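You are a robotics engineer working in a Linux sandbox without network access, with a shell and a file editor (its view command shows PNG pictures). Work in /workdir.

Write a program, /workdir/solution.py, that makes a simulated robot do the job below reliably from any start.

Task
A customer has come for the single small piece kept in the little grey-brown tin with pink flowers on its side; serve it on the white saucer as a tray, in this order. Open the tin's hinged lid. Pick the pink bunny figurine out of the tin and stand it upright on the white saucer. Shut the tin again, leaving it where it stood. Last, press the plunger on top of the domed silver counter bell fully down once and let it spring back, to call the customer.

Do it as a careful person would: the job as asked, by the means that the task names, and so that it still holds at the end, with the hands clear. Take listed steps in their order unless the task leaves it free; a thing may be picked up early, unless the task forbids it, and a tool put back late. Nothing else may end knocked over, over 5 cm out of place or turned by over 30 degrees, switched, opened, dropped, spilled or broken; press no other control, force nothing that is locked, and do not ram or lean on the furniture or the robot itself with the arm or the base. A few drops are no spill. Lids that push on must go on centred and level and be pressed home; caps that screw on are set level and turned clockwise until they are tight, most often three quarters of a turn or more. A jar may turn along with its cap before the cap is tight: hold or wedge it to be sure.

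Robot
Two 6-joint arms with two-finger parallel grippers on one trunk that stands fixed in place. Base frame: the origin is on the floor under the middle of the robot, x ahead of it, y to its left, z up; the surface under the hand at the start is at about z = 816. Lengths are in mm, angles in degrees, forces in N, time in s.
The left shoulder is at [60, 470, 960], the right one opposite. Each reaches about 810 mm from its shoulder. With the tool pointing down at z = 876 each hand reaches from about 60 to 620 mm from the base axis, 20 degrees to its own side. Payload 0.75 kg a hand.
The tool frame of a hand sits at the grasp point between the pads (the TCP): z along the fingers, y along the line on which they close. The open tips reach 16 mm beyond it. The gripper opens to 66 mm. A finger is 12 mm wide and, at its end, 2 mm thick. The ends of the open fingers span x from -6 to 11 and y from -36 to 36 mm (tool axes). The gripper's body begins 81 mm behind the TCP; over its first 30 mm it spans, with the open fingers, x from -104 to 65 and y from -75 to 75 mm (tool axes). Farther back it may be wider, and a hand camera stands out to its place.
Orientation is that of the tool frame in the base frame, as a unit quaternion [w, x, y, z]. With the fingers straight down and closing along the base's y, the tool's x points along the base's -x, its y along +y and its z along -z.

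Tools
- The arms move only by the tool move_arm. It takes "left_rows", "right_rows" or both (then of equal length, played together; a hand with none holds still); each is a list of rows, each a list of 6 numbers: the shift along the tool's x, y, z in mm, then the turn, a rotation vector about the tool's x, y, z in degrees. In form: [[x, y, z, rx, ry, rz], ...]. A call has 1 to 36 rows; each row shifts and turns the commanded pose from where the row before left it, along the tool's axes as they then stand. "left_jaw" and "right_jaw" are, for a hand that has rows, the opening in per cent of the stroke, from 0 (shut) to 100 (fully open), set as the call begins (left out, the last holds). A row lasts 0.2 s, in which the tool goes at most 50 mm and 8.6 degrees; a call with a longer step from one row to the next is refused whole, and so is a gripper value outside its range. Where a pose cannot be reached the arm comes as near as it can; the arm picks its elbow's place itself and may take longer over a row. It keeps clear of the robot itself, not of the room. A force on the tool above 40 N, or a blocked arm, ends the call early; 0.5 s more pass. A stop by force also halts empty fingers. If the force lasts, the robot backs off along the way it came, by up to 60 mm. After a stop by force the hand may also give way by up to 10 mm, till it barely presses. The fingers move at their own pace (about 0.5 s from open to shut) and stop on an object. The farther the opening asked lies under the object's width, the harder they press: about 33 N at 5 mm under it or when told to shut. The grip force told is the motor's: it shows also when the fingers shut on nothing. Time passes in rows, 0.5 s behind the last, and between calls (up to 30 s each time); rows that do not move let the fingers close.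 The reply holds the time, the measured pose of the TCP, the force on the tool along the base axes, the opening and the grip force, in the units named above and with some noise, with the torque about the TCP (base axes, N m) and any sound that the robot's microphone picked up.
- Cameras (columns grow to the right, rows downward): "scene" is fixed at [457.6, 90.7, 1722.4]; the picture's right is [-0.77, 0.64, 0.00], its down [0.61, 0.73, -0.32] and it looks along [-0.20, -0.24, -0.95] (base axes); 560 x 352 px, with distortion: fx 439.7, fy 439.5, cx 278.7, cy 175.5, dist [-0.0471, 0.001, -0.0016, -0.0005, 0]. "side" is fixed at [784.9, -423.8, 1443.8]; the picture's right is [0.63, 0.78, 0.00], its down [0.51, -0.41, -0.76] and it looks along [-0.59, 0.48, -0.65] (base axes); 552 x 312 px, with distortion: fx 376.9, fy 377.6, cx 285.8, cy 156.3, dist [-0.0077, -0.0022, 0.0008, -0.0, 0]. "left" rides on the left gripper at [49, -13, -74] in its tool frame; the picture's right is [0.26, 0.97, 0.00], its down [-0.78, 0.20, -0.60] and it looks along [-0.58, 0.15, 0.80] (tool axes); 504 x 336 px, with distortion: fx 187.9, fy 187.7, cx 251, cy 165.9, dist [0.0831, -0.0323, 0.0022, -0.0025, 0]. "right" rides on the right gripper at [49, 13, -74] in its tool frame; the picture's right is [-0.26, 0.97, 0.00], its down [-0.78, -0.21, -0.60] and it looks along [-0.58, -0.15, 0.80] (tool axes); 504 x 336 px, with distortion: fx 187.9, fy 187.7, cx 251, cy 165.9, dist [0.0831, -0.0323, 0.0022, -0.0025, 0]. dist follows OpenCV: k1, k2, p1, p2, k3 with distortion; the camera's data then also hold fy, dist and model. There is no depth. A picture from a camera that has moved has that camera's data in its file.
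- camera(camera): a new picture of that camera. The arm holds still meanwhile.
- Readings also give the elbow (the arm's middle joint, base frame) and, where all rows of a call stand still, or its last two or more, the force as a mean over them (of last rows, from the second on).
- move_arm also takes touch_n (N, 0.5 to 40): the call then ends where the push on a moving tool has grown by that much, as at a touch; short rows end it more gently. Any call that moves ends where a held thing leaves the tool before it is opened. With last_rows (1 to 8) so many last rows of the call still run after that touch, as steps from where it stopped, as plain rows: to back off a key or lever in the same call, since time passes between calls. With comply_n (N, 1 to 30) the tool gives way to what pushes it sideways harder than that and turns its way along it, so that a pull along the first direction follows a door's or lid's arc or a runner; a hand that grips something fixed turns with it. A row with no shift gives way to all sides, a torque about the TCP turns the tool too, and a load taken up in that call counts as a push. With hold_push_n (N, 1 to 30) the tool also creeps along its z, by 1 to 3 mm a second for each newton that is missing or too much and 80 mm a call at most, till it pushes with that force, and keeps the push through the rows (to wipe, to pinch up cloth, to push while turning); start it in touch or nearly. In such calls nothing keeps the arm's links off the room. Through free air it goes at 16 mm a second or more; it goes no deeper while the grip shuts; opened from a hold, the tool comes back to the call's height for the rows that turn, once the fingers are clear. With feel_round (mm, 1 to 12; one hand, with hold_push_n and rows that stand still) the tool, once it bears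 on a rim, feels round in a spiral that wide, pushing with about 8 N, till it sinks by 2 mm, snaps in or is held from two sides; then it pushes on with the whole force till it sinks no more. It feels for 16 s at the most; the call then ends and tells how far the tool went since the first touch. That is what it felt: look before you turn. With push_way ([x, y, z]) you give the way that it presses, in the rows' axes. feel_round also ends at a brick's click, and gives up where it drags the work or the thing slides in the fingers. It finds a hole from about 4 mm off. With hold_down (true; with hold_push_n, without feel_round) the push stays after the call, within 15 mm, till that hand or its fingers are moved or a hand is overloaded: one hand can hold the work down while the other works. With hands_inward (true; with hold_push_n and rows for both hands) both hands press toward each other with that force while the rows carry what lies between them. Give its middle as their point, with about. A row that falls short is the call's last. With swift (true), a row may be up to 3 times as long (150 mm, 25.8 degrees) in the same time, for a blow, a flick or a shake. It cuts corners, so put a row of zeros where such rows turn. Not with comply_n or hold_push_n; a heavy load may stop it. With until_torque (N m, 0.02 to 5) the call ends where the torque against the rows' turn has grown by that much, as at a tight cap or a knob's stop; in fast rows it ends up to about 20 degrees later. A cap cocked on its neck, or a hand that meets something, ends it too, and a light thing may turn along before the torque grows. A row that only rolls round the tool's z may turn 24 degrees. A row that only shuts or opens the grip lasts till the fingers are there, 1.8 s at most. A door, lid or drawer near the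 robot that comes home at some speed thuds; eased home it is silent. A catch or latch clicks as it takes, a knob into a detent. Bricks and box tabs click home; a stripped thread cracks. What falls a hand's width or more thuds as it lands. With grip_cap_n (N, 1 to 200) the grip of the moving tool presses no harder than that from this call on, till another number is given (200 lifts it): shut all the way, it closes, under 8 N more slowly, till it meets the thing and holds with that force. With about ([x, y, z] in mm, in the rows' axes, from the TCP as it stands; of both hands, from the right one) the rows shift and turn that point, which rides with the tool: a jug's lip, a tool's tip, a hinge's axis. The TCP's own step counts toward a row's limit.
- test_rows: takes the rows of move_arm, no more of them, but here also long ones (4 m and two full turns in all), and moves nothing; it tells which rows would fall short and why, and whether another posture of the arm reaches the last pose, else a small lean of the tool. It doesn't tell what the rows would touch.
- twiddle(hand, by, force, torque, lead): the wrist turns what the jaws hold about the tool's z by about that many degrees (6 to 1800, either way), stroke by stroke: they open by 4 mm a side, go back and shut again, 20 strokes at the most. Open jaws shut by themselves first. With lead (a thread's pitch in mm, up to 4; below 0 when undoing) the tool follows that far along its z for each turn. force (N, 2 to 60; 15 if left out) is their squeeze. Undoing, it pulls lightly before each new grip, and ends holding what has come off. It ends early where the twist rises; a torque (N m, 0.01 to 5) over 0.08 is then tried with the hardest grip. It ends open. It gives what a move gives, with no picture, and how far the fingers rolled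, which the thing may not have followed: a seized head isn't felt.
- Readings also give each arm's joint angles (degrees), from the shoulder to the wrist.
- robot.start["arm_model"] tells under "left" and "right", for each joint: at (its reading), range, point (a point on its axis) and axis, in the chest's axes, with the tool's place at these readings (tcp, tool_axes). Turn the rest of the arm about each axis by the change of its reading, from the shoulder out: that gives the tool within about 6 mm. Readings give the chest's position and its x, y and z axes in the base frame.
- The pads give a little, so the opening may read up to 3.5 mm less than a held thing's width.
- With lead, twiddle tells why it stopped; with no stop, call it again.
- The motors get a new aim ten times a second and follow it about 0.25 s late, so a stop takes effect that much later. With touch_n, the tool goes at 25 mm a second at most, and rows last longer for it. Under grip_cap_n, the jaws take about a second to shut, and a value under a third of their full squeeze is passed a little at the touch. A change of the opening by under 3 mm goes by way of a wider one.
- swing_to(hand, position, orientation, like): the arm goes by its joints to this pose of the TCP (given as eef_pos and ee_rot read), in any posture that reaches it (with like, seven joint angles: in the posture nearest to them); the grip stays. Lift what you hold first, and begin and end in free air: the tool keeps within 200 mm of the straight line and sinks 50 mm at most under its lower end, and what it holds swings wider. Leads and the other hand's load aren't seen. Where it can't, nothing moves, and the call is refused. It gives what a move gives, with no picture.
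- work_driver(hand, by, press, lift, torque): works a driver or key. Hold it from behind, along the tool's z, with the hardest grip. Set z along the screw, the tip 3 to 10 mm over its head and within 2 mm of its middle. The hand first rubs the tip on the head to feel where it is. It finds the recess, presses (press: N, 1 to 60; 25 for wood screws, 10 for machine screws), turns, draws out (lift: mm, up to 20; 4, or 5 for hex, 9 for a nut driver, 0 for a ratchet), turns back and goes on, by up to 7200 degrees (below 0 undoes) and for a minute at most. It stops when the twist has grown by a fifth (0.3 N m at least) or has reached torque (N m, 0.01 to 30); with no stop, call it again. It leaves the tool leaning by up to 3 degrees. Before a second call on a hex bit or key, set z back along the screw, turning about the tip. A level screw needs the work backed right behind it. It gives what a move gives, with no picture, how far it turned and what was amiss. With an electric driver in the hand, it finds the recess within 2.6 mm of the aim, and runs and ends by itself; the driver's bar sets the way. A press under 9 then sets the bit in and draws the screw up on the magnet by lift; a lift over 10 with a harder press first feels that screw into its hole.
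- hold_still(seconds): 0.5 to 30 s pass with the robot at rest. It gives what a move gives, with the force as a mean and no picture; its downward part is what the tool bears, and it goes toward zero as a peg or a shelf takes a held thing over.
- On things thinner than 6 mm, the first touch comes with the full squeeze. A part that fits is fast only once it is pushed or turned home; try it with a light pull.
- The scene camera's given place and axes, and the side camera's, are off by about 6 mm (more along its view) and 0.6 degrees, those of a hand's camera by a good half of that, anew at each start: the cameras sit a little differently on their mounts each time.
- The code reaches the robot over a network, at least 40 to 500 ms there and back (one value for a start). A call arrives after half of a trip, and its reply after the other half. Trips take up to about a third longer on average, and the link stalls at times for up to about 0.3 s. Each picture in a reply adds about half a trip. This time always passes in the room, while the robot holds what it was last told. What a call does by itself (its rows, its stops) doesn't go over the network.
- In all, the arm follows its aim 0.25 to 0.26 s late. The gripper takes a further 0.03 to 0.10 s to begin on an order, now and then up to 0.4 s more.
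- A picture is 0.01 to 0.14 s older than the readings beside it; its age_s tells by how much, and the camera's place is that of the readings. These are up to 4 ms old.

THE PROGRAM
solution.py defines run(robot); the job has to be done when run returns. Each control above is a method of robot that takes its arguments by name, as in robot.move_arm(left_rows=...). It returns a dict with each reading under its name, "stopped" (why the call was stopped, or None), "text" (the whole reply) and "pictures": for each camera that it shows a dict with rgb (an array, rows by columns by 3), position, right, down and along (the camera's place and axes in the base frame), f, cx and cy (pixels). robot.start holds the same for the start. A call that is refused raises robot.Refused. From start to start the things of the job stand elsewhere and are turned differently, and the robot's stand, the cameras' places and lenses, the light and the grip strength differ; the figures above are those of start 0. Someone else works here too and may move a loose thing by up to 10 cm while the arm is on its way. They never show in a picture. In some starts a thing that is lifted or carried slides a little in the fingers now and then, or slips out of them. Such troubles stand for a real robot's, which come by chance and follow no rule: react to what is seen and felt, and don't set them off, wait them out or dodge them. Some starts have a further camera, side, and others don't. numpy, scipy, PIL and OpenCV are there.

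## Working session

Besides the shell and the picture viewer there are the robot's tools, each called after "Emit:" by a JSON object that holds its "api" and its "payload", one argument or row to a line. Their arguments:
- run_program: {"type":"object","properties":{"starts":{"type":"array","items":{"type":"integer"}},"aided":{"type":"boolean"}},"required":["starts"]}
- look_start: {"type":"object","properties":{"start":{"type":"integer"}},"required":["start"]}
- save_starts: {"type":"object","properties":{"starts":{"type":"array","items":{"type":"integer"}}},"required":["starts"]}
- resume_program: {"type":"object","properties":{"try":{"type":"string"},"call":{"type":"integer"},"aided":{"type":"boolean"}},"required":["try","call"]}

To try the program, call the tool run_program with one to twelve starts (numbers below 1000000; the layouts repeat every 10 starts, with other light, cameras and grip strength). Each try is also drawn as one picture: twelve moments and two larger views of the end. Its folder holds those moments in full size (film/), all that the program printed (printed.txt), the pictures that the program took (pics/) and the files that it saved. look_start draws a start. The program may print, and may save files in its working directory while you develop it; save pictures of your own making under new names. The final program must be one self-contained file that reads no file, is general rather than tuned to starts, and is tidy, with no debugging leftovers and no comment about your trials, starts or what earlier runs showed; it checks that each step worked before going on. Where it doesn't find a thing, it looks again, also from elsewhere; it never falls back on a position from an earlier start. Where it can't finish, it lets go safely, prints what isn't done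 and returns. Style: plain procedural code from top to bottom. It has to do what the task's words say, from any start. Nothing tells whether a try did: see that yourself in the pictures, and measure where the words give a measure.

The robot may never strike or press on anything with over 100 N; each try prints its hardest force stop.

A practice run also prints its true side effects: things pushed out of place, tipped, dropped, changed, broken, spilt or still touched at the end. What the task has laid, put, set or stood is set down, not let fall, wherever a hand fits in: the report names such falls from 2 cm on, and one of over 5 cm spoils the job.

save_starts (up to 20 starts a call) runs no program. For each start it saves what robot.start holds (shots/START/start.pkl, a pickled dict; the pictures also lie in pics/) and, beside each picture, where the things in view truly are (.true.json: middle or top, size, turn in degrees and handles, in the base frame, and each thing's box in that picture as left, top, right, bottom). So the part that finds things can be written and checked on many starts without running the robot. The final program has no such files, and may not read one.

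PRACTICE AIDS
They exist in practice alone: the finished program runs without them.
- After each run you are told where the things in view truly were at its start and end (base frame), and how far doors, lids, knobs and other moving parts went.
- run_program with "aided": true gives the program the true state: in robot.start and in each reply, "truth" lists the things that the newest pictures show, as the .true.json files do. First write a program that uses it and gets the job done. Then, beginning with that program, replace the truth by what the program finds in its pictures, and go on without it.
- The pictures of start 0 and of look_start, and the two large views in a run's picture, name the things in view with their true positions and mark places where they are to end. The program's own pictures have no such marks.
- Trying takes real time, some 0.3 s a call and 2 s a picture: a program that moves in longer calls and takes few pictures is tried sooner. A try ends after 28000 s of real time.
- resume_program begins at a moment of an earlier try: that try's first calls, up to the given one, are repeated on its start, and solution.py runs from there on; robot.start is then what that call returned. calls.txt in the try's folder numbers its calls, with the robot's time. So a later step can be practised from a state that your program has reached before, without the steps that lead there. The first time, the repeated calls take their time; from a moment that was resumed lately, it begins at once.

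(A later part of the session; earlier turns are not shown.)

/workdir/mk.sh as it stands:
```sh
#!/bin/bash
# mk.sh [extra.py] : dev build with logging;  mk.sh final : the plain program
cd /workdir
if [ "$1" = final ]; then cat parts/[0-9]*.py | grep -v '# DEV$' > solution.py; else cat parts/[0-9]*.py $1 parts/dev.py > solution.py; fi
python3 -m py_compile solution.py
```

```bash
cd /workdir && mkdir -p old/parts6_exp && cp parts/*.py old/parts6_exp/ && cp old/parts5/*.py parts/ && ./mk.sh final && wc solution.py && sed -n 1,560p solution.py
```

```text
 1402  8585 64057 solution.py
"""Serves the bunny figurine from the floral tin on the saucer, shuts the tin and rings the counter bell."""
import cv2
import numpy as np
from scipy.spatial.transform import Rotation

X, Y, Z = np.eye(3)
DOWN = np.diag([-1.0, 1.0, -1.0])


class Trouble(Exception):
    """A step has gone wrong, but may be tried again."""


class Impasse(Trouble):
    """A step cannot be done at all."""


# ---------------------------------------------------------------- geometry

def turn(axis, degrees=1.0):
    return Rotation.from_rotvec(np.asarray(axis, float) * degrees, degrees=True).as_matrix()


def turn_vector(R):
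    return Rotation.from_matrix(R).as_rotvec(degrees=True)


def length(v):
    return float(np.linalg.norm(v))


def unit(vectors):
    return vectors / np.linalg.norm(vectors, axis=-1, keepdims=True)


def ramp(value, zero, one):
    return np.clip((value - zero) / (one - zero), 0, 1)


def pitched(degrees):
    """The fingers closing along y and pointing so far from straight down toward x."""
    return turn(Y, -degrees) @ DOWN


# ---------------------------------------------------------------- the shapes of the things
# A pose is [x, y, z of the foot's middle, tilt about x, tilt about y, turn, the lid's angle].
# The x axis of the tin and of the bunny points to the back.
# An edge is a row of five vectors: a point, the step to the next one, the way to its lighter side,
# and the normals of the two faces that meet in it.

TABLE = 816.0
TIN_HALF = np.array([19.6, 52.1])
TIN_FLOOR, TIN_RIM, TIN_TOP, TIN_WALL = 4.0, 60.0, 71.2, 1.6
HINGE = np.array([20.4, 0.0, 59.1])
LID_SHUT, LID_AJAR, LID_OPEN = 2.5, 24.0, 89.0      # degrees up to which it is shut, from which it is ajar and open
SAUCER_RADII, SAUCER_HEIGHTS = (30.0, 75.2, 76.0), (6.0, 19.0, 0.0)
PLUNGER_TOP, PLUNGER_TRAVEL = 60.0, 6.0
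BUNNY_PARTS = np.array([    # ellipsoids: middle, radii, tilt about x and y
    [0.0, 0.0, 9.9, 12.9, 12.7, 12.1, 0.0, 0.0],            # belly
    [0.0, 0.0, 16.7, 11.0, 11.1, 11.6, 0.0, 0.0],           # waist
    [-0.3, 0.0, 23.8, 9.4, 9.5, 12.3, 0.0, 0.0],            # chest
    [-1.3, 0.0, 44.9, 10.2, 11.8, 10.1, 0.0, 0.0],          # head
    [-8.9, 0.0, 42.2, 5.1, 4.6, 4.9, 0.0, 0.0],             # snout
    [-13.2, 0.0, 20.8, 5.7, 5.2, 6.9, 0.0, 0.0],            # paws
    [-0.2, 13.7, 38.3, 4.9, 2.6, 13.5, 12.0, 0.0],          # ears
    [-0.2, -13.7, 38.3, 4.9, 2.6, 13.5, -12.0, 0.0],
    [-8.4, 6.1, 26.4, 3.3, 3.5, 12.2, -33.3, 50.3],         # arms
    [-8.4, -6.1, 26.4, 3.3, 3.5, 12.2, 33.3, 50.3]])
BUNNY_MIDDLE, BUNNY_EARS, BUNNY_HEAD = 27 * Z, 31 * Z, 42 * Z
BUNNY_COLOUR = np.array([0.16, 0.11, 0.05])         # against the counter: log red over green, green over blue, brightness


def frame(pose):
    return pose[:3], turn([pose[3], pose[4], 0]) @ turn(Z, pose[5])


def pose_of(origin, R):
    tilt = turn_vector(righting(R).T)
    return np.r_[origin, tilt[:2], turn_vector(righting(R) @ R)[2], 0]


def righting(R):
    """The least turn that makes the z axis of R point up."""
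    axis = np.cross(R[:, 2], Z)
    return turn(axis / (length(axis) + 1e-12), np.degrees(np.arctan2(length(axis), R[2, 2])))


def point_of(pose, point):
    origin, R = frame(pose)
    return origin + R @ point


def seen_from(pose, points):
    origin, R = frame(pose)
    return (points - origin) @ R


def placed(edges, origin, R):
    edges = edges @ R.T
    edges[:, 0] += origin
    return edges


def stretch(a, b, lighter, faces=(Z, -Z), spacing=4.0):
    """Edges along a straight line; with opposite faces they show from every side."""
    count = max(1, round(length(b - a) / spacing))
    step = (b - a) / count
    return [[a + step * (i + 0.5), step, lighter, *faces] for i in range(count)]


def sides(half, chamfer):
    """Start, end and outward normal of each side of a rectangle with cut corners."""
    (a, b), c = half, chamfer
    corners = np.array([[a, c - b, 0], [a, b - c, 0], [a - c, b, 0], [c - a, b, 0]])
    corners = np.vstack([corners, -corners])
    return [(p, q, np.cross(q - p, Z) / length(q - p)) for p, q in zip(corners, np.roll(corners, -1, 0))]


def case(low, high, hinged=None):
    """The outer edges of a piece of the tin, but for the one at the back at the height `hinged`."""
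    edges, walls = [], sides(TIN_HALF, 3.2)
    for (a, b, out), (_, _, before) in zip(walls, walls[-1:] + walls):
        edges += stretch(a + low * Z, a + high * Z, out + before, (out, before))
        for height, face in ((low, -Z), (high, Z)):
            if height != hinged or out[0] < 0.5:
                edges += stretch(a + height * Z, b + height * Z, out + face, (out, face))
    return edges


def lip(inset, height, lighter):
    """The edge at which the tin's front borders on its dark inside."""
    middle = np.array([inset - TIN_HALF[0], 0, height])
    return stretch(middle - 46 * Y, middle + 46 * Y, lighter)


def ring(radius, height, lighter, slope=None):
    """A level circle, lighter outside (1) or inside (-1); with a slope it is the foot of a wall that may hide it."""
    edges = []
    for angle in np.linspace(0, 360, round(radius * 1.5), endpoint=False):
        out = turn(Z, angle) @ X
        faces = (Z, -Z) if slope is None else (out + slope * Z, -Z)
        edges.append([radius * out + height * Z, 4.2 * np.cross(Z, out), lighter * out, *faces])
    return edges


SHUT_EDGES = np.array(case(0.9, TIN_TOP))
BODY_EDGES = np.array(case(0.9, TIN_RIM, TIN_RIM) + lip(TIN_WALL, TIN_RIM, -X - 0.5 * Z))
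LID_EDGES = np.array(case(TIN_RIM + 0.7, TIN_TOP, TIN_RIM + 0.7) + lip(0.4, TIN_RIM + 0.7, Z))
SAUCER_EDGES = np.array(ring(SAUCER_RADII[1], SAUCER_HEIGHTS[1], -1))
BELL_EDGES = np.array(ring(43.7, 0.0, 1, 0.25) + ring(37.5, 15.8, -1, 0.25))
BUNNY_AXES = np.array([turn([part[6], part[7], 0]) * part[3:6] for part in BUNNY_PARTS])


def open_tin_shape(pose, eye):
    """Edges, and the boxes (origin, axes, foot, top) that may hide them."""
    origin, R = frame(pose)
    swung = R @ turn(Y, pose[6])
    lid = origin + R @ HINGE - swung @ HINGE, swung
    return (np.vstack([placed(BODY_EDGES, origin, R), placed(LID_EDGES, *lid)]),
            [(origin, R, 0, TIN_RIM), (*lid, TIN_RIM + 1, TIN_TOP)])


def bunny_shape(pose, eye, lighter=1):
    """The outlines of the bunny's parts as seen from the eye; they do not show where they overlap another part."""
    origin, R = frame(pose)
    eye, shrink = (eye - origin) @ R, np.linalg.inv(BUNNY_AXES)
    eyes = np.einsum('kij,kj->ki', shrink, eye - BUNNY_PARTS[:, :3])[:, None]
    distances = np.linalg.norm(eyes, axis=2, keepdims=True)
    first = unit(np.cross(eyes, [0.3, 0.9, 0.1]))
    angles = np.linspace(0, 2 * np.pi, 28, endpoint=False)[:, None]
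    outward = np.cos(angles) * first + np.sin(angles) * np.cross(unit(eyes), first)
    rim = eyes / distances ** 2 + outward * np.sqrt(1 - 1 / distances ** 2)
    points = (BUNNY_PARTS[:, None, :3] + rim @ BUNNY_AXES.transpose(0, 2, 1)).reshape(-1, 3)
    steps = (np.cross(unit(eyes), outward) @ BUNNY_AXES.transpose(0, 2, 1)).reshape(-1, 3) * angles[1]
    rays = unit((points - eye) @ shrink.transpose(0, 2, 1))
    covered = (np.linalg.norm(np.cross(rays, eyes), axis=2) < 0.999).any(0)
    points[:, 2] = np.maximum(points[:, 2], 0)
    facing = unit(eye - points)
    edges = np.stack([points, steps, lighter * unit(rim @ shrink).reshape(-1, 3), facing,
                      np.where(covered[:, None], facing, -facing)], 1)
    return placed(edges, origin, R), []


def rigid(edges):
    return lambda pose, eye: (placed(edges, *frame(pose)), [])


# `likeness` rates the step in log brightness and log warmth from an edge's darker side to its lighter one.
TIN = {'name': 'tin', 'shape': rigid(SHUT_EDGES), 'margin': 6.0,
       'likeness': lambda light, warm: ramp(light, 0.0, 0.15) * ramp(-warm, 0.03, 0.12) * ramp(-warm, 0.7, 0.45)}
SAUCER = {'name': 'saucer', 'shape': rigid(SAUCER_EDGES), 'margin': 8.0,
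          'likeness': lambda light, warm: ramp(light, 0.03, 0.14) * ramp(np.abs(warm), 0.25, 0.12)}
BELL = {'name': 'bell', 'shape': rigid(BELL_EDGES), 'margin': 3.5,
        'likeness': lambda light, warm: ramp(light, 0.15, 0.6) * ramp(np.abs(warm), 0.5, 0.25)}
BUNNY = {'shape': bunny_shape, 'margin': 2.0, 'likeness': lambda light, warm: ramp(-warm, 0.08, 0.22)}
BUNNY_IN_TIN = {'shape': lambda pose, eye: bunny_shape(pose, eye, -1), 'margin': 2.0,
                'likeness': lambda light, warm: ramp(light, 0.1, 0.4)}


def model_at(thing, lid):
    return dict(thing, shape=open_tin_shape) if lid > LID_SHUT else thing


# ---------------------------------------------------------------- moving the arms

JOINTS = [0, 1, 3, 4, 5, 6]                                 # the readings that belong to joints which turn
HAND_LENGTH = 200.0                                         # from the wrist to the grasp point
EASY_REACH, REACH, FULL_REACH = 565.0, 580.0, 598.0         # of the wrist; near the full one, friction reads as a great force
PLAY = np.array([0.15, 0.35, 0.35, 0.13, 0.18, 0.15])       # degrees by which friction makes a joint trail its command
PLAY_BY_REACH = np.array([0, 0.0015, 0, 0, 0, 0])           # and by how much more for each mm that the arm reaches out
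OFFSET_SPREAD = np.array([2.0, 1.5, 2.0, 4.0, 3.0, 3.5])    # degrees by which a joint may lie from its reading
TIP_FRONT = np.array([10.0, 0.0, 16.0])                     # points midway between the fingers, in the tool's axes
TIP_MIDDLE = np.array([3.0, 0.0, 16.0])
FINGER_BACK = np.array([-4.5, 0.0, 9.0])
WRIST = np.array([0.0, 0.0, -HAND_LENGTH])
STROKE = 66.0


def make_arm(robot, name):
    model = robot.start['arm_model'][name]
    chest, origin = np.array(robot.start['chest axes']).T, np.array(robot.start['chest position'])
    arm = {'robot': robot, 'name': name, 'side': 1 if name == 'left' else -1,
           'at': np.array(model['at'])[JOINTS], 'range': np.array(model['range'])[JOINTS],
           'points': np.array(model['point'])[JOINTS] @ chest.T + origin,
           'axes': unit(np.array(model['axis'])[JOINTS] @ chest.T),
           'tcp': chest @ model['tcp'] + origin,
           'tool': Rotation.from_matrix(chest @ np.array(model['tool_axes']).T).as_matrix(),
           'slack': np.zeros(6), 'offset': np.zeros(6), 'calibrated': False, 'load': None, 'clicked': False}
    take_readings(arm, robot.start)
    picture = robot.start['pictures'][name]
    arm['camera_axes'] = arm['R'].T @ camera_axes(picture)
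    arm['camera_told'] = arm['camera_place'] = arm['R'].T @ (picture['position'] - arm['p'])
    sway = forward(arm, arm['q'])[2][:3] / 8
    arm['information'] = np.diag(1 / OFFSET_SPREAD ** 2) + sway.T @ sway
    return arm


def forward(arm, q):
    """Place, axes and Jacobian of the tool at these joint angles."""
    R, t, points, axes = np.eye(3), np.zeros(3), [], []
    turns = Rotation.from_rotvec(arm['axes'] * (q - arm['at'])[:, None], degrees=True).as_matrix()
    for point, axis, Q in zip(arm['points'], arm['axes'], turns):
        points.append(R @ point + t)
        axes.append(R @ axis)
        t, R = t + R @ (point - Q @ point), R @ Q
    p = R @ arm['tcp'] + t
    return p, R @ arm['tool'], np.vstack([np.radians(np.cross(axes, p - np.array(points))).T, np.transpose(axes)])


def inverse(arm, p, R, q):
    """The joint angles near q that give this pose."""
    for _ in range(40):
        p1, R1, jacobian = forward(arm, q)
        miss = np.r_[p - p1, turn_vector(R @ R1.T)]
        if length(miss) < 0.01:
            return q
        step = np.linalg.lstsq(jacobian, miss, rcond=None)[0]
        q = q + step * min(1.0, 15 / np.abs(step).max())
    raise Trouble(f"the {arm['name']} arm does not reach {np.round(p)}")


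def posture(arm, p, R):
    """The joint angles for this pose with the elbow up and the wrist bent down, as at the start."""
    q, first = arm['at'], arm['tcp'] + arm['tool'] @ WRIST
    for share in (0.25, 0.5, 0.75, 1):
        turned = turn(turn_vector(righting(-R).T), share) @ DOWN if share < 1 else R
        q = inverse(arm, first + share * (p + R @ WRIST - first) - turned @ WRIST, turned, q)
    return (q + 180) % 360 - 180


def within_limits(arm, q, spare):
    """Whether the joints are clear of their ends, and the wrist is bent enough to turn every way."""
    return bool(np.all((q > arm['range'][:, 0] + spare) & (q < arm['range'][:, 1] - spare))) and q[4] > 5 + 3 * spare


def stretch_of(arm, p, R):
    return length(p + R @ WRIST - arm['points'][1])


def reaches(arm, p, R, reach=REACH):
    try:
        return stretch_of(arm, p, R) <= reach and within_limits(arm, posture(arm, p, R) - arm['offset'], 5)
    except Trouble:
        return False


def leaned(arm, point, R, held=np.zeros(3)):
    """The pose that puts the tool's point `held` at this point, leaning from R no more than the reach asks."""
    axis = unit(np.cross(point - arm['points'][1], Z))
    for reach in (EASY_REACH, FULL_REACH):
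        for lean in sorted(range(-40, 62, 2), key=abs):
            tilted = turn(axis, lean) @ R
            if tilted[2, 2] < -0.3 and reaches(arm, point - tilted @ held, tilted, reach):
                return point - tilted @ held, tilted
    raise Trouble(f"the {arm['name']} arm does not reach {np.round(point)}")


def update_pose(arm):
    """Where the tool truly is: the joints' readings plus the offsets that the hand's pictures have shown."""
    arm['p'], arm['R'], _ = forward(arm, arm['q'] + arm['offset'])


def take_readings(arm, reply):
    name = arm['name']
    w, x, y, z = reply[name + '_ee_rot']
    arm['q'] = inverse(arm, np.array(reply[name + '_eef_pos']), Rotation.from_quat([x, y, z, w]).as_matrix(),
                       np.array(reply[name + '_joint angles'])[JOINTS])
    update_pose(arm)
    arm['gap'], arm['squeeze'] = reply[name + '_finger_gap'], reply[name + '_gripper_force']
    arm['force'] = np.array(reply[name + '_ft_force'])
    arm['clicked'] |= 'click' in reply.get('text', '')
    if arm['gap'] < 15:
        arm['load'] = None


def follow(arm, poses, gap, rest, **options):
    """Leads the tool through the poses in one call, taking up each joint's play in the way that it turns.

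    The slack, from -1 to 1, tells where in its play a joint's command lies.
    """
    play = PLAY + PLAY_BY_REACH * length((arm['p'] + arm['R'] @ WRIST - arm['points'][1])[:2])
    q, turned_at, slack, rows = arm['q'], arm['q'], arm['slack'], []
    p0, R0, _ = forward(arm, q + slack * play)
    for p, R in poses:
        goal = inverse(arm, p, R, q + arm['offset']) - arm['offset']
        if not within_limits(arm, goal, 0):
            raise Trouble(f"the {arm['name']} arm has no good posture for {np.round(p)}")
        turning = np.abs(goal - q) > 0.07
        turned_at = np.where(turning & ((goal - q) * slack < 0), q, turned_at)
        slack, q = np.where(turning, np.sign(goal - q), slack), np.where(turning, goal, q)
        p1, R1, _ = forward(arm, q + slack * play)
        rows.append([float(v) for v in (*(R0.T @ (p1 - p0)), *turn_vector(R0.T @ R1))])
        p0, R0 = p1, R1
    options[arm['name'] + '_rows'] = rows + [[0.0] * 6] * rest
    if gap is not None:
        options[arm['name'] + '_jaw'] = 100 * float(gap) / STROKE
    reply = arm['robot'].move_arm(**options)
    take_readings(arm, reply)
    dragged = (np.abs(slack) == 1) & ((arm['q'] - turned_at) * slack > 0.3)
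    arm['slack'] = np.where(dragged, slack, np.clip(slack + (q - arm['q']) / play, -1, 1))
    return reply


def lead(arm, poses, gap=None, rest=1, **options):
    """Follows any number of poses.

    It gives up if the arm is stopped, but goes on a few times where the arm is so stretched that friction may do that.
    """
    loaded, stops = arm['load'] is not None, 0
    while True:
        reply, passed = follow(arm, poses[:34], gap, rest, **options), 34
        if loaded and arm['load'] is None:
            raise Trouble('the bunny slipped out of the fingers')
        if reply['stopped'] or 'out of reach' in reply['text']:
            arm['slack'], stops = np.zeros(6), stops + 1
            if not (poses and reply['stopped'] and stops < 4 and stretch_of(arm, arm['p'], arm['R']) > EASY_REACH):
                raise Trouble(f"the {arm['name']} arm was stopped: {reply['stopped'] or 'out of reach'}")
            passed = np.argmin([length(p - arm['p']) + length(turn_vector(R @ arm['R'].T)) for p, R in poses[:34]])
        poses = poses[passed:]
        if not poses:
            return


def line(arm, p, R, speed):
    """Poses that take the tool straight to its place, at most `speed` mm a row and eased at both ends.

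    Where the wrist would get out of reach on the way, the line bends toward the shoulder.
    """
    now, goal, shoulder = arm['q'] + arm['offset'], posture(arm, p, R), arm['points'][1]
    reach = max(EASY_REACH, stretch_of(arm, arm['p'], arm['R']), stretch_of(arm, p, R))
    span = max(length(p - arm['p']), length(turn_vector(R @ arm['R'].T)) * 6, np.abs(goal - now)[3:].max() * 5)
    count = int(max(1, np.ceil(1.6 * span / speed), np.ceil(np.sqrt(span) * 0.8)))
    poses = []
    for share in (1 - np.cos(np.pi * np.arange(1, count + 1) / count)) / 2:
        place, turned = arm['p'] + share * (p - arm['p']), forward(arm, now + share * (goal - now))[1]
        wrist = place + turned @ WRIST - shoulder
        beyond = max(0, 1 - np.sqrt(reach ** 2 - wrist[2] ** 2) / length(wrist[:2]))
        poses.append((place - beyond * wrist * [1, 1, 0], turned))
    return poses


def go(arm, p, R, speed=30, within=np.inf, gap=None):
    """Moves to a pose, and corrects till the tool is within so many mm of it."""
    lead(arm, line(arm, p, R, speed), gap)
    for _ in range(4):
        if length(arm['p'] - p) < within:
            break
        lead(arm, line(arm, p, R, speed))


def grip(arm, force):
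    lead(arm, [], 0, 4, grip_cap_n=force)


def let_go(arm, gap):
    arm['load'] = None
    lead(arm, [], gap, 4)
    lead(arm, [], gap, 1, grip_cap_n=200)


def feel_down(arm, depth, step=2.5):
    """Lowers the tool a step at a time, by `depth` at most; tells whether something held it up."""
    p, R = arm['p'], arm['R']
    for _ in range(int(depth / step) + 3):
        before = arm['p'][2]
        lead(arm, [(np.r_[p[:2], before - step * share], R) for share in (0.5, 1)])
        if before - arm['p'][2] < 0.6 * step and arm['force'][2] > 9:
            return True
        if arm['p'][2] < p[2] - depth:
            break
    return False

# ---------------------------------------------------------------- finding shapes in pictures

def camera_axes(picture):
    return Rotation.from_matrix(np.column_stack([picture['right'], picture['down'], picture['along']])).as_matrix()


def make_view(picture):
    rgb = cv2.GaussianBlur(np.asarray(picture['rgb'], np.float32), (0, 0), 0.8) + 4
    return {'picture': picture, 'rgb': rgb, 'R': camera_axes(picture), 't': np.array(picture['position'], float),
            'tone': np.dstack([np.log(rgb.mean(2)), np.log(rgb[..., 0] / rgb[..., 2])]),
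            'free': np.pad(np.ones(np.array(rgb.shape[:2]) - 6, bool), 3)}


def project(view, local):
    """Pixels of points that are given in the camera's own axes."""
    picture = view['picture']
    k1, k2, p1, p2, k3 = picture.get('dist', np.zeros(5))
    x, y, depth = np.moveaxis(local, -1, 0)
    depth = np.maximum(depth, np.hypot(x, y) / 1.8 + 1e-6)
    x, y = x / depth, y / depth
    r2 = x * x + y * y
    swell = 1 + r2 * (k1 + r2 * (k2 + r2 * k3))
    return np.stack([picture['cx'] + picture['f'] * (x * swell + 2 * p1 * x * y + p2 * (r2 + 2 * x * x)),
                     picture['cy'] + picture.get('fy', picture['f']) * (y * swell + 2 * p2 * x * y + p1 * (r2 + 2 * y * y))], -1)


def pixels_of(view, points):
    return project(view, (points - view['t']) @ view['R'])


def covered_by(view, pixels):
    """The mask of the picture's part that lies between these pixels."""
    mask = np.zeros(view['free'].shape, np.uint8)
    return cv2.fillConvexPoly(mask, cv2.convexHull(np.rint(pixels).astype(np.int32)), 1)


def pixel_values(image, pixels):
    columns = np.clip(np.rint(pixels[..., 0]).astype(int), 0, image.shape[1] - 1)
    return image[np.clip(np.rint(pixels[..., 1]).astype(int), 0, image.shape[0] - 1), columns]


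def showing(points, edges, boxes, eye):
    """Which of the edges at these points stand out as seen from the eye."""
    rays = eye - points
    shows = (rays * edges[:, 3]).sum(-1) * (rays * edges[:, 4]).sum(-1) < 0
    for origin, R, foot, top in boxes:
        start, way = (edges[:, 0] - origin) @ R, rays @ R + 1e-9
        near, far = (np.r_[1 - TIN_HALF, foot + 0.7] - start) / way, (np.r_[TIN_HALF - 1, top - 0.7] - start) / way
        shows &= np.maximum(np.minimum(near, far).max(-1), 0) > np.maximum(near, far).min(-1)
    return shows


def search(view, thing, poses, radius, step):
    """Tries the poses at the places of a grid round them; gives the best pose and its score from 0 to 1."""
    ticks = np.arange(-(radius // step), radius // step + 1) * step
    shifts = np.array([[x, y, 0] for x in ticks for y in ticks if np.hypot(x, y) <= radius])
    best = (poses[0], 0.0)
    for pose in poses:
        edges, boxes = thing['shape'](pose, view['t'])
        edges = edges[::1 + len(edges) // 90]
        place, edge = np.nonzero(showing(edges[:, 0] + shifts[:, None], edges, boxes, view['t']))
        rays = edges[edge, 0] + shifts[place] - view['t']
        across = np.cross(edges[edge, 1], rays)
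        sizes = np.linalg.norm(across, axis=1) + 1e-9
        across *= (np.sign((across * edges[edge, 2]).sum(1)) * thing['margin'] / sizes)[:, None]
        sizes /= np.linalg.norm(rays, axis=1)
        light, dark = (project(view, (rays + way * across) @ view['R']) for way in (1, -1))
        seen = pixel_values(view['free'], light) & pixel_values(view['free'], dark)
        likeness = thing['likeness'](*(pixel_values(view['tone'], light) - pixel_values(view['tone'], dark)).T)
        alike, in_view, whole = (np.bincount(place, sizes * part, len(shifts)) for part in (likeness * seen, seen, 1))
        scores = alike / np.maximum(in_view, 0.7 * whole + 1)
        if scores.max() > best[1]:
            top = (scores > scores.max() - 0.02) & (np.linalg.norm(shifts - shifts[scores.argmax()], axis=1) < 15)
            best = (pose + np.r_[shifts[top].mean(0), 0, 0, 0, 0], float(scores.max()))
    return best


def nearest_steps(view, pixels, normals, reach):
    """For each pixel, how far along its normal the likeliest step in colour lies, and how clear that is."""
    offsets = np.arange(-2 * reach - 1, 2 * reach + 1.1, 0.25)
    spots = (pixels[:, None] + normals[:, None] * offsets[:, None]).astype(np.float32)
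    colours = cv2.remap(view['rgb'], spots, None, cv2.INTER_LINEAR, borderMode=cv2.BORDER_REPLICATE)
    steps, offsets = (colours[:, 8:] - colours[:, :-8]) / colours.mean((1, 2), keepdims=True), offsets[4:-4]
    light, warm = steps.mean(2), 2 * (steps[..., 0] - steps[..., 2])
    strength, rightness = np.hypot(light, warm), np.where(light > warm, 1.0, 0.4)
    best = (rightness * np.minimum(strength, 0.25 + 0.1 * strength) * np.exp(-(offsets / reach) ** 2 / 4)).argmax(1)
    return offsets[best], (rightness * ramp(strength, 0.02, 0.09))[np.arange(len(best)), best]


def fit_edges(view, scene, start, expected, information):
    """Adjusts the numbers of scene(numbers) -> (edges, boxes, camera axes, camera place) to the picture.

    Gives the numbers, their information matrix, and the share of the edges in view that the picture bears out.
    """
    def shown_at(numbers, use, part=1, amount=0.0):
        edges, _, R, t = scene(numbers)
        return project(view, (edges[use, 0] + amount * edges[use, part] - t) @ R)

    numbers, total, support = np.array(start, float), information, 0.0
    for reach in (7, 7, 4, 4, 2.5, 2.5, 1.5, 1.5):
        edges, boxes, R, t = scene(numbers)
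        use = showing(edges[:, 0], edges, boxes, t) & pixel_values(view['free'], project(view, (edges[:, 0] - t) @ R))
        if use.sum() < 15:
            return numbers, information, 0.0
        pixels = shown_at(numbers, use)
        along, lighter = (10 * (shown_at(numbers, use, part, 0.1) - pixels) for part in (1, 2))
        spans = np.linalg.norm(along, axis=1) + 1e-9
        normals = along[:, ::-1] * [1, -1] / spans[:, None]
        normals *= np.sign((normals * lighter).sum(1))[:, None]
        misses, clearness = nearest_steps(view, pixels, normals, reach)
        slopes = np.column_stack([((shown_at(numbers + 0.01 * way, use) - pixels) * normals).sum(1) * 100
                                  for way in np.eye(len(numbers))])
        sizes, change = np.minimum(spans / 4, 1), np.zeros(len(numbers))
        for tolerance in (0.8, 0.4, 0.3, 0.3):
            weights = sizes * clearness / (1 + ((misses - slopes @ change) / (tolerance * reach)) ** 2) / (0.6 * reach) ** 2
            total = information + slopes.T @ (slopes * weights[:, None])
            change = np.linalg.solve(total, slopes.T @ (weights * misses) + information @ (expected - numbers))
        numbers += change
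        support = (sizes * clearness * (np.abs(misses - slopes @ change) < 1.2)).sum() / sizes.sum()
    return numbers, total, float(support)


# ---------------------------------------------------------------- looking with a hand's camera

def finger_corners(gap, side, back):
    """The tip's two corners and the points so far behind them along the finger's edges, in the tool's axes."""
    front, rear = np.array([9.7, gap / 2 + 0.15, 16]), np.array([-0.5, gap / 2, 16])
    corners = [front + back * np.array([0.18, 0.5, -1]), front, rear, rear + back * np.array([-0.37, 0.1, -1])]
    return np.array(corners) * [1, side, 1]


def calibrate(arm, view):
    """Finds from the fingertips' outline where the camera truly sits on the hand."""
    edges = []
    for side in (1, -1):
        a, b, c, d = finger_corners(arm['gap'], side, 22)
        edges += stretch(a, b, X, spacing=2) + stretch(b, c, Z, spacing=2) + stretch(c, d, -X, spacing=2)
    edges, told = np.array(edges), arm['camera_told']
    fits = [fit_edges(view, lambda place: (edges, [], arm['camera_axes'], place), told + [x, y, 0], told, np.eye(3) / 16)
            for x in (0, -4, 4) for y in (0, -4, 4)]
    place, _, support = max(fits, key=lambda fit: fit[2])
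    if support > 0.75:
        arm['camera_place'], arm['calibrated'] = place, True


def hand_camera(arm, offset):
    p, R, _ = forward(arm, arm['q'] + offset)
    return R @ arm['camera_axes'], p + R @ arm['camera_place']
```

```bash
cd /workdir && sed -n 560,980p solution.py
```

```text
    return R @ arm['camera_axes'], p + R @ arm['camera_place']


def held_pose(arm):
    return pose_of(arm['p'] + arm['R'] @ arm['load'][0], arm['R'] @ arm['load'][1])


def hand_view(arm):
    """A new picture from the hand, with its fingers and what they hold blanked out."""
    view = arm['view'] = make_view(arm['robot'].camera(camera=arm['name'])['pictures'][arm['name']])
    R = view['R'] @ arm['camera_axes'].T
    arm['q'] = inverse(arm, view['t'] - R @ arm['camera_told'], R, arm['q'])
    update_pose(arm)
    if not arm['calibrated'] and arm['load'] is None:
        calibrate(arm, view)
    for side in (1, -1):
        knuckle = (np.array([[20, 40, -32], [10, 90, -40]]) + arm['gap'] / 2 * Y) * [1, side, 1]
        points = np.vstack([finger_corners(arm['gap'], side, 20), finger_corners(arm['gap'], side, 40),
                            finger_corners(arm['gap'], side, 70)[3:], knuckle])
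        finger = covered_by(view, project(view, (points - arm['camera_place']) @ arm['camera_axes']))
        view['free'] &= cv2.dilate(finger, np.ones((9, 9), np.uint8)) == 0
    view['R'], view['t'] = hand_camera(arm, arm['offset'])
    view['between fingers'] = view['free'].copy()
    if arm['load'] is not None:
        outline = bunny_shape(held_pose(arm), view['t'])[0][:, 0]
        view['free'] &= cv2.dilate(covered_by(view, pixels_of(view, outline)), np.ones((15, 15), np.uint8)) == 0
    return view


def gapes(view, tin):
    """Whether the tin's front is in view and shows a dark gap under the lid."""
    spots = np.array([[point_of(tin, [-TIN_HALF[0], y, z]) for y in range(-40, 41, 5)] for z in TIN_RIM + np.arange(-6, 7)])
    light = np.median(pixel_values(view['tone'], pixels_of(view, spots))[..., 0], 1)
    return seen_from(tin, view['t'])[0] < -70 and light.min() < light[0] - 0.45


def fit_thing(arm, view, thing, pose, spread):
    """Fits the thing's pose and the arm's joint offsets to a picture; gives the pose, the offsets, their covariance, the support."""
    shape = model_at(thing, pose[6])['shape']
    information = np.diag(np.r_[np.zeros(6), 1 / np.array(spread) ** 2])
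    information[:6, :6] = arm['information']
    expected = np.r_[arm['offset'], pose[:2], TABLE, 0, 0, pose[5:]]
    numbers, total, support = fit_edges(view, lambda n: (*shape(n[6:], view['t']), *hand_camera(arm, n[:6])),
                                        np.r_[arm['offset'], pose], expected, information)
    surprise = (numbers - expected) @ information @ (numbers - expected)
    support -= 0.01 * max(0, surprise - 12) + 0.02 * max(0, -3 - numbers[12], numbers[12] - 103)
    R, t = hand_camera(arm, numbers[:6])
    if thing is TIN and numbers[12] <= LID_SHUT and gapes(dict(view, R=R, t=t), numbers[6:]):
        support -= 0.25
    return numbers[6:], numbers[:6], np.linalg.inv(total)[:6, :6], support


def locate(arm, view, thing, pose, widely=False, resting=True):
    """The thing's pose in this view, sought near the given pose or also farther round; None if it is not there."""
    spread = (15, 15, 0.7, 0.3, 0.3, 10 if widely else 1.5) if resting else (15, 15, 5, 5, 5, 10)

    def fits_from(start):
        held = fit_thing(arm, view, thing, start, (*spread, 0.2))
        return [held] + [fit_thing(arm, view, thing, s, (*spread, 8)) for s in (start, held[0]) if start[6] > LID_SHUT]

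    def merit(fit):
        return fit[3] - 0.0005 * abs(fit[0][6] - pose[6]) - 0.0003 * length(fit[0][:2] - pose[:2])

    best = max(fits_from(pose), key=merit)
    lids = (0, 8, 20, 35, 55, 75, 98) if thing is TIN and widely else (pose[6],)
    for enough, radius, step, turns in ((0.96, 24, 4, (-6, 0, 6)), (0.85, 140, 6, range(-45, 46, 15)))[:1 + widely]:
        for lid in lids if best[3] < enough else ():
            poses = [np.r_[pose[:2], TABLE, 0, 0, pose[5] + t, lid] for t in (turns if thing is TIN and widely else [0])]
            best = max([best] + fits_from(search(view, model_at(thing, lid), poses, radius, step)[0]), key=merit)
    found, offset, covariance, support = best
    if support < 0.7:
        return None
    arm['offset'], arm['information'] = offset, np.linalg.inv(covariance + 0.1 ** 2 * np.eye(6))
    update_pose(arm)
    view['R'], view['t'] = hand_camera(arm, offset)
    return found


# ---------------------------------------------------------------- getting to the things
# The world is a dict of the robot, its arms, and the pose at which each thing was last seen.

SAFE_HEIGHT = TABLE + 160
LOOKOUTS = [np.array([x, y, TABLE, 0, 0, 0, 0.0]) for x in (400, 530) for y in (0, -190, 190, -370, 370)]


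def on_thing(pose, point, R, held):
    """The tool's pose that has axes R and its point `held` at `point`, both given in the thing's axes."""
    origin, axes = frame(pose)
    return origin + axes @ (point - R @ held), axes @ R


def free_gap(arm):
    return STROKE if arm['load'] is None else None


def rise(arm):
    if arm['p'][2] < SAFE_HEIGHT - 20:
        go(arm, *leaned(arm, np.r_[arm['p'][:2], SAFE_HEIGHT], arm['R']), speed=15)


def park(arm):
    place = np.array([270, 480 * arm['side'], TABLE + 240])
    if arm['load'] is None and length(arm['p'] - place) > 40:
        rise(arm)
        go(arm, place, DOWN, gap=STROKE)


def park_both(world):
    for arm in world['arms']:
        park(arm)


def take_turn(world, arm):
    """Gets the other arm out of this one's way."""
    for other in world['arms']:
        if other is not arm:
            park(other)
    return arm


def choose(world, task, leans, poses, at_hand):
    """The arm that reaches poses(arm, lean) with the least lean, and that lean; the arm that is at hand is favoured."""
    choices = sorted(((lean, arm) for lean in leans for arm in world['arms']), key=lambda c: c[0] - 8 * (c[1] is at_hand))
    for reach in (REACH, (REACH + FULL_REACH) / 2, FULL_REACH):
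        for lean, arm in choices:
            if all(reaches(arm, *pose, reach) for pose in poses(arm, lean)):
                return arm, lean
    raise Trouble(f'no arm reaches {task}')


def nearer_arm(world, pose):
    return world['arms'][0 if pose[1] > -20 else 1]


def holder(world):
    return next((arm for arm in world['arms'] if arm['load'] is not None), None)


def view_from(arm, point, heading=0.0):
    """A view of this point from above and in front."""
    rise(arm)
    go(arm, *leaned(arm, point, turn(Z, heading) @ pitched(22), np.array([10, 0, 125])), gap=free_gap(arm))
    return hand_view(arm)


def fixed_views(world):
    park_both(world)
    for camera in ('scene', 'side'):
        if camera in world['robot'].start['pictures']:
            yield make_view(world['robot'].camera(camera=camera)['pictures'][camera])


def survey(view, thing, lid=0.0):
    """The likeliest pose of the thing in a view of the whole counter."""
    rough, fine = (range(-90, 90, 15), range(-12, 13, 4)) if thing is TIN else ([0], [0])
    thing = model_at(thing, lid)
    pose, _ = search(view, thing, [np.array([450, 0, TABLE, 0, 0, t, lid]) for t in rough], 460, thing['margin'] * 1.2)
    return search(view, thing, [pose + [0, 0, 0, 0, 0, t, 0] for t in fine], 10, 2)[0]


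def bare_counter(world, view):
    """The mask of what has the colour of the counter round the tin."""
    around = np.array([world['tin'][:3] + r * turn(Z, angle) @ X for angle in range(0, 360, 10) for r in (70, 90, 110)])
    tone = np.median(pixel_values(view['tone'], pixels_of(view, around)), 0)
    return np.all(np.abs(view['tone'] - tone) < [0.25, 0.06], axis=2) & view['free']


def clutter_in(world, view):
    """The mask of the things on the counter, but for the tin and the saucer."""
    bare, speck = bare_counter(world, view).astype(np.uint8), np.ones((5, 5), np.uint8)
    outlines, _ = cv2.findContours(cv2.morphologyEx(bare, cv2.MORPH_OPEN, speck), cv2.RETR_EXTERNAL, cv2.CHAIN_APPROX_SIMPLE)
    clutter = covered_by(view, max(outlines, key=cv2.contourArea, default=np.zeros((1, 2)))) & (1 - bare)
    for thing in (TIN, SAUCER):
        outline = pixels_of(view, thing['shape'](world[thing['name']], view['t'])[0][:, 0])
        clutter &= 1 - cv2.dilate(covered_by(view, outline), speck, iterations=3)
    return cv2.dilate(cv2.morphologyEx(clutter, cv2.MORPH_OPEN, speck), speck) > 0


def guesses(world, thing):
    last = world[thing['name']]
    yield last
    for view in fixed_views(world):
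        yield survey(view, thing, last[6])
    for lookout in LOOKOUTS:
        yield np.r_[lookout[:6], last[6]]


def find(world, thing, arm=None):
    """Seeks a thing with a hand's camera: where it was, where the fixed cameras suggest, then all over the counter.

    Gives the arm, whose newest view has the thing in the middle.
    """
    for guess in guesses(world, thing):
        looking = take_turn(world, arm or nearer_arm(world, guess))
        for _ in range(3):
            if not can_view(looking, guess):
                break
            view = view_from(looking, guess[:3] + 40 * Z, np.clip(guess[5], -40, 40))
            pose = locate(looking, view, thing, guess, widely=True)
            if pose is None:
                break
            if length(pose[:2] - guess[:2]) < 30:
                world[thing['name']] = pose
                return looking
            guess = pose
    raise Impasse(f"the {thing['name']} is not to be found")


def find_tin_for(world, plan):
    """Finds the tin with the arm that plan(world, arm at hand) -> (arm, lean) picks for it; gives the arm and its lean."""
    try:
        arm = plan(world, None)[0]
    except Trouble:
        arm = None
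    arm = find(world, TIN, arm)
    planned = plan(world, arm)[0]
    return plan(world, arm if planned is arm else find(world, TIN, planned))


def can_view(arm, pose):
    return 150 < length(pose[:2] - arm['points'][1][:2]) < FULL_REACH + HAND_LENGTH and pose[0] > 150


def look(world, arm, thing, within=15):
    """Looks again at a thing that the hand is about to work on, and notes its pose."""
    before = world[thing['name']]
    pose = locate(arm, hand_view(arm), thing, before)
    if pose is None:
        raise Trouble(f"the {thing['name']} is not where it was")
    world[thing['name']] = pose
    if length(pose[:2] - before[:2]) > within:
        raise Trouble(f"the {thing['name']} has been moved")
    return pose


# ---------------------------------------------------------------- the lid

def round_hinge(point, degrees):
    return HINGE + turn(Y, degrees) @ (point - HINGE)


def astride(arm, lean):
    """The fingers closing across the tin, the hand leaning over the tin's end that is nearer to the arm."""
    return turn(X, -lean * arm['side']) @ turn(Z, -90 * arm['side']) @ DOWN


def pinch_pose(arm, tin, lean, lid, back=0.0):
    point = np.array([0, 25 * arm['side'], TIN_RIM + 4 + back]) - back * 0.5 * astride(arm, lean)[:, 2]
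    return on_thing(tin, round_hinge(point, lid), turn(Y, lid) @ astride(arm, lean), TIP_FRONT)


def lift_angle(lean):
    return max(30, 42 - 0.7 * (lean - 40))


def plan_pinch(world, at_hand):
    def poses(arm, lean):
        return [pinch_pose(arm, world['tin'], lean, *stage) for stage in ((0, 55), (lift_angle(lean), 22))]

    return choose(world, 'the lid', range(40, 63, 2), poses, at_hand)


def lift_lid(world, arm, lean):
    """Pinches the lid and lifts it far enough for a finger to get under its edge."""
    tin, angle = world['tin'], lift_angle(lean)
    for back, speed, within in ((55, 30, 25), (18, 12, 12), (4, 6, 8)):
        go(arm, *pinch_pose(arm, tin, lean, tin[6], back), speed, gap=STROKE)
        tin = look(world, arm, TIN, within)
    go(arm, *pinch_pose(arm, tin, lean, tin[6]), 6, within=1.5)
    grip(arm, 12)
    if not 35 < arm['gap'] < 45:
        raise Trouble('the fingers missed the lid')
    first = [pinch_pose(arm, tin, lean, lid) for lid in np.linspace(tin[6], tin[6] + 12, 9)]
    lead(arm, first[1:])
    lifted = locate(arm, hand_view(arm), TIN, tin + [0, 0, 0, 0, 0, 0, 12], resting=False)
    if lifted is None or length(lifted[3:5]) > 6:
        lead(arm, first[::-1])
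        raise Trouble('the tin came up with its lid')
    lead(arm, [pinch_pose(arm, tin, lean, lid) for lid in np.linspace(tin[6] + 12, angle, 16)[1:]])
    world['tin'] = np.r_[tin[:6], angle]
    let_go(arm, 58)
    go(arm, *pinch_pose(arm, tin, lean, angle, 22), 10)


def push_pose(tin, lid, clear=0.0):
    edge = round_hinge(np.array([-TIN_HALF[0], 0, TIN_RIM + 0.7]), lid)
    return on_thing(tin, edge + clear * np.array([-0.85, 0, 0.3]), pitched(45), FINGER_BACK)


def push_lid_open(world, arm):
    """Swings the lid back with the backs of the fingers under its front edge."""
    go(arm, *push_pose(world['tin'], world['tin'][6], 50), gap=46)
    tin = look(world, arm, TIN)
    go(arm, *push_pose(tin, tin[6], 10), 8, within=2.5)
    lead(arm, [push_pose(tin, lid) for lid in np.linspace(tin[6], 97, 24)])
    world['tin'] = np.r_[tin[:6], 96]
    go(arm, *push_pose(tin, 97, 35), 10)


def open_tin(world):
    arm, lean = find_tin_for(world, plan_pinch)
    if world['tin'][6] > LID_OPEN:
        return True
    if world['tin'][6] > LID_AJAR:
        push_lid_open(world, arm)
    else:
        lift_lid(world, arm, lean)
    return False


def shut_pose(arm, tin, lean, lid, up=0.0):
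    """The tip of the far finger on the lid's top; beyond a right angle it stands off behind the lid.

    It slides toward the hinge as the lid comes down, so that its friction does not drag the tin along.
    """
    on_lid = np.array([np.interp(lid, (30, 90), (-6.5, -13.5)), 0, TIN_TOP])
    point = round_hinge(on_lid, min(lid, 90)) + 0.65 * max(0, lid - 90) * X + up * Z
    return on_thing(tin, point - 25 * X, astride(arm, lean), TIP_FRONT)


def plan_shutting(world, at_hand):
    return choose(world, 'behind the lid', range(36, 63, 2), lambda arm, lean: [shut_pose(arm, world['tin'], lean, 130, 45)], at_hand)


def shut_tin(world):
    arm, lean = find_tin_for(world, plan_shutting)
    if world['tin'][6] <= LID_SHUT:
        return True
    behind = world['tin'][6] + 30
    go(arm, *shut_pose(arm, world['tin'], lean, behind, 45), gap=50)
    tin = look(world, arm, TIN, 20)
    go(arm, *shut_pose(arm, tin, lean, behind), 8, within=3)
    lead(arm, [shut_pose(arm, tin, lean, lid) for lid in np.r_[np.arange(behind, 12, -4), np.arange(12, -6, -1.2)]])
    world['tin'] = np.r_[tin[:6], 0]
    go(arm, *shut_pose(arm, tin, lean, 0, 35), 10)
    return False


# ---------------------------------------------------------------- seeing the bunny

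def ground(world, point):
    """The height of what lies under this point: the saucer or the counter."""
    return TABLE + np.interp(length(point[:2] - world['saucer'][:2]), SAUCER_RADII, SAUCER_HEIGHTS)


def over_tin(world, point):
    return bool(np.all(np.abs(seen_from(world['tin'], point)[:2]) < TIN_HALF + 4))


def upright(pose):
    return length(pose[3:5]) < 20


def fit_bunny(view, model, starts, spread):
    """The best fit from any of these poses, and its support."""
    information, fits = np.diag(1 / np.array(spread, float) ** 2), []
    for start in starts:
        numbers, _, support = fit_edges(view, lambda n: (*model['shape'](n, view['t']), view['R'], view['t']),
                                        start[:6], start[:6], information)
        surprise = (numbers - start[:6]) @ information @ (numbers - start[:6])
        fits.append((np.r_[numbers, 0], support - 0.01 * max(0, surprise - 8)))
    return max(fits, key=lambda fit: fit[1])


def likeliest(view, model, poses, radius, step, count):
    return [pose for pose, _ in sorted((search(view, model, [p], radius, step) for p in poses), key=lambda r: -r[1])[:count]]


def bunny_in_tin(world, view):
    """The pose of the bunny if it stands in the tin."""
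    tin, (a, b) = world['tin'], TIN_HALF - TIN_WALL - 1
    mouth = np.array([point_of(tin, [x, y, TIN_RIM]) for x in (-a, a) for y in (-b, b)])
    view = dict(view, free=view['free'] & (covered_by(view, pixels_of(view, mouth)) > 0))
    poses = [np.r_[point_of(tin, [2, y, TIN_FLOOR]), 0, 0, tin[5] + t, 0] for y in range(-30, 31, 6) for t in (-40, 0, 40)]
    pose, support = fit_bunny(view, BUNNY_IN_TIN, likeliest(view, BUNNY_IN_TIN, poses, 4, 2, 3), (3, 3, 1, 2, 2, 20))
    return pose if support > 0.65 else None


def peach_spots(world, view):
    """The patches near the tin or the saucer that have the bunny's colour and about its size, the likeliest first."""
    colour = np.dstack([-np.diff(np.log(view['rgb']), axis=2), view['tone'][..., 0]])
    colour -= np.median(colour[view['free']], 0)
    likeness = np.linalg.norm((colour - BUNNY_COLOUR) / [0.09, 0.09, 0.5], axis=2)
    body = np.array([point_of(world['tin'], [x, y, z]) for x in (-21, 21) for y in (-54, 54) for z in (0, TIN_RIM)])
    mask = (likeness < 1) & view['free'] & (covered_by(view, pixels_of(view, body)) == 0)
    mask = cv2.morphologyEx(mask.astype(np.uint8), cv2.MORPH_OPEN, np.ones((3, 3), np.uint8))
    count, labels, stats, middles = cv2.connectedComponentsWithStats(mask)
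    picture, spots = view['picture'], []
    for label in range(1, count):
        ray = view['R'] @ np.r_[(middles[label] - [picture['cx'], picture['cy']]) / picture['f'], 1]
        depth = (TABLE + 20 - view['t'][2]) / min(ray[2], -1e-3)
        place, area = view['t'] + depth * ray, stats[label, 4] * (depth / picture['f']) ** 2
        if 300 < area < 4000 and min(length((place - world[name][:3])[:2]) for name in ('tin', 'saucer')) < 250:
            spots.append((likeness[labels == label].mean() + 0.3 * abs(np.log(area / 1100)), place))
    return [place for _, place in sorted(spots, key=lambda spot: spot[0])]


def bunny_again(view, pose):
    """The bunny's pose in a further view, and its support."""
    starts = [pose] + likeliest(view, BUNNY, [pose], 16, 2, 1)
    return fit_bunny(view, BUNNY, starts, (6, 6, 2.5, 2, 2, 20) if upright(pose) else (8, 8, 3, 12, 12, 25))


def bunny_readings(world, view, place):
    """The poses, standing or lying, in which the bunny may be seen on the line of sight to this place."""
    def resting(R, height):
        middle = view['t'] + (place - view['t']) * (ground(world, place) + height - view['t'][2]) / (place - view['t'])[2]
        return pose_of(middle - R @ BUNNY_MIDDLE, R)

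    poses = likeliest(view, BUNNY, [resting(turn(Z, heading), BUNNY_MIDDLE[2]) for heading in range(0, 360, 20)], 10, 2, 4)
    for quarter in range(0, 360, 90):
        lying = [turn(Z, quarter + heading) @ turn(Y, 90) @ turn(Z, roll) for heading in range(0, 90, 15) for roll in range(0, 360, 45)]
        poses += likeliest(view, BUNNY, [resting(R, 13) for R in lying], 10, 2, 3)
    return [pose for pose, support in (bunny_again(view, pose) for pose in poses) if support > 0.7]


def overlap(view, pose):
    """How well the bunny's silhouette in this pose agrees with the warm-coloured patch there, from 0 to 1."""
    rims = pixels_of(view, bunny_shape(pose, view['t'])[0][:, 0]).reshape(len(BUNNY_PARTS), -1, 2)
    inside = np.any([covered_by(view, rim) for rim in rims], 0) & view['free']
    around = (cv2.dilate(inside.astype(np.uint8), np.ones((19, 19), np.uint8)) > 0) & view['free'] & ~inside
```

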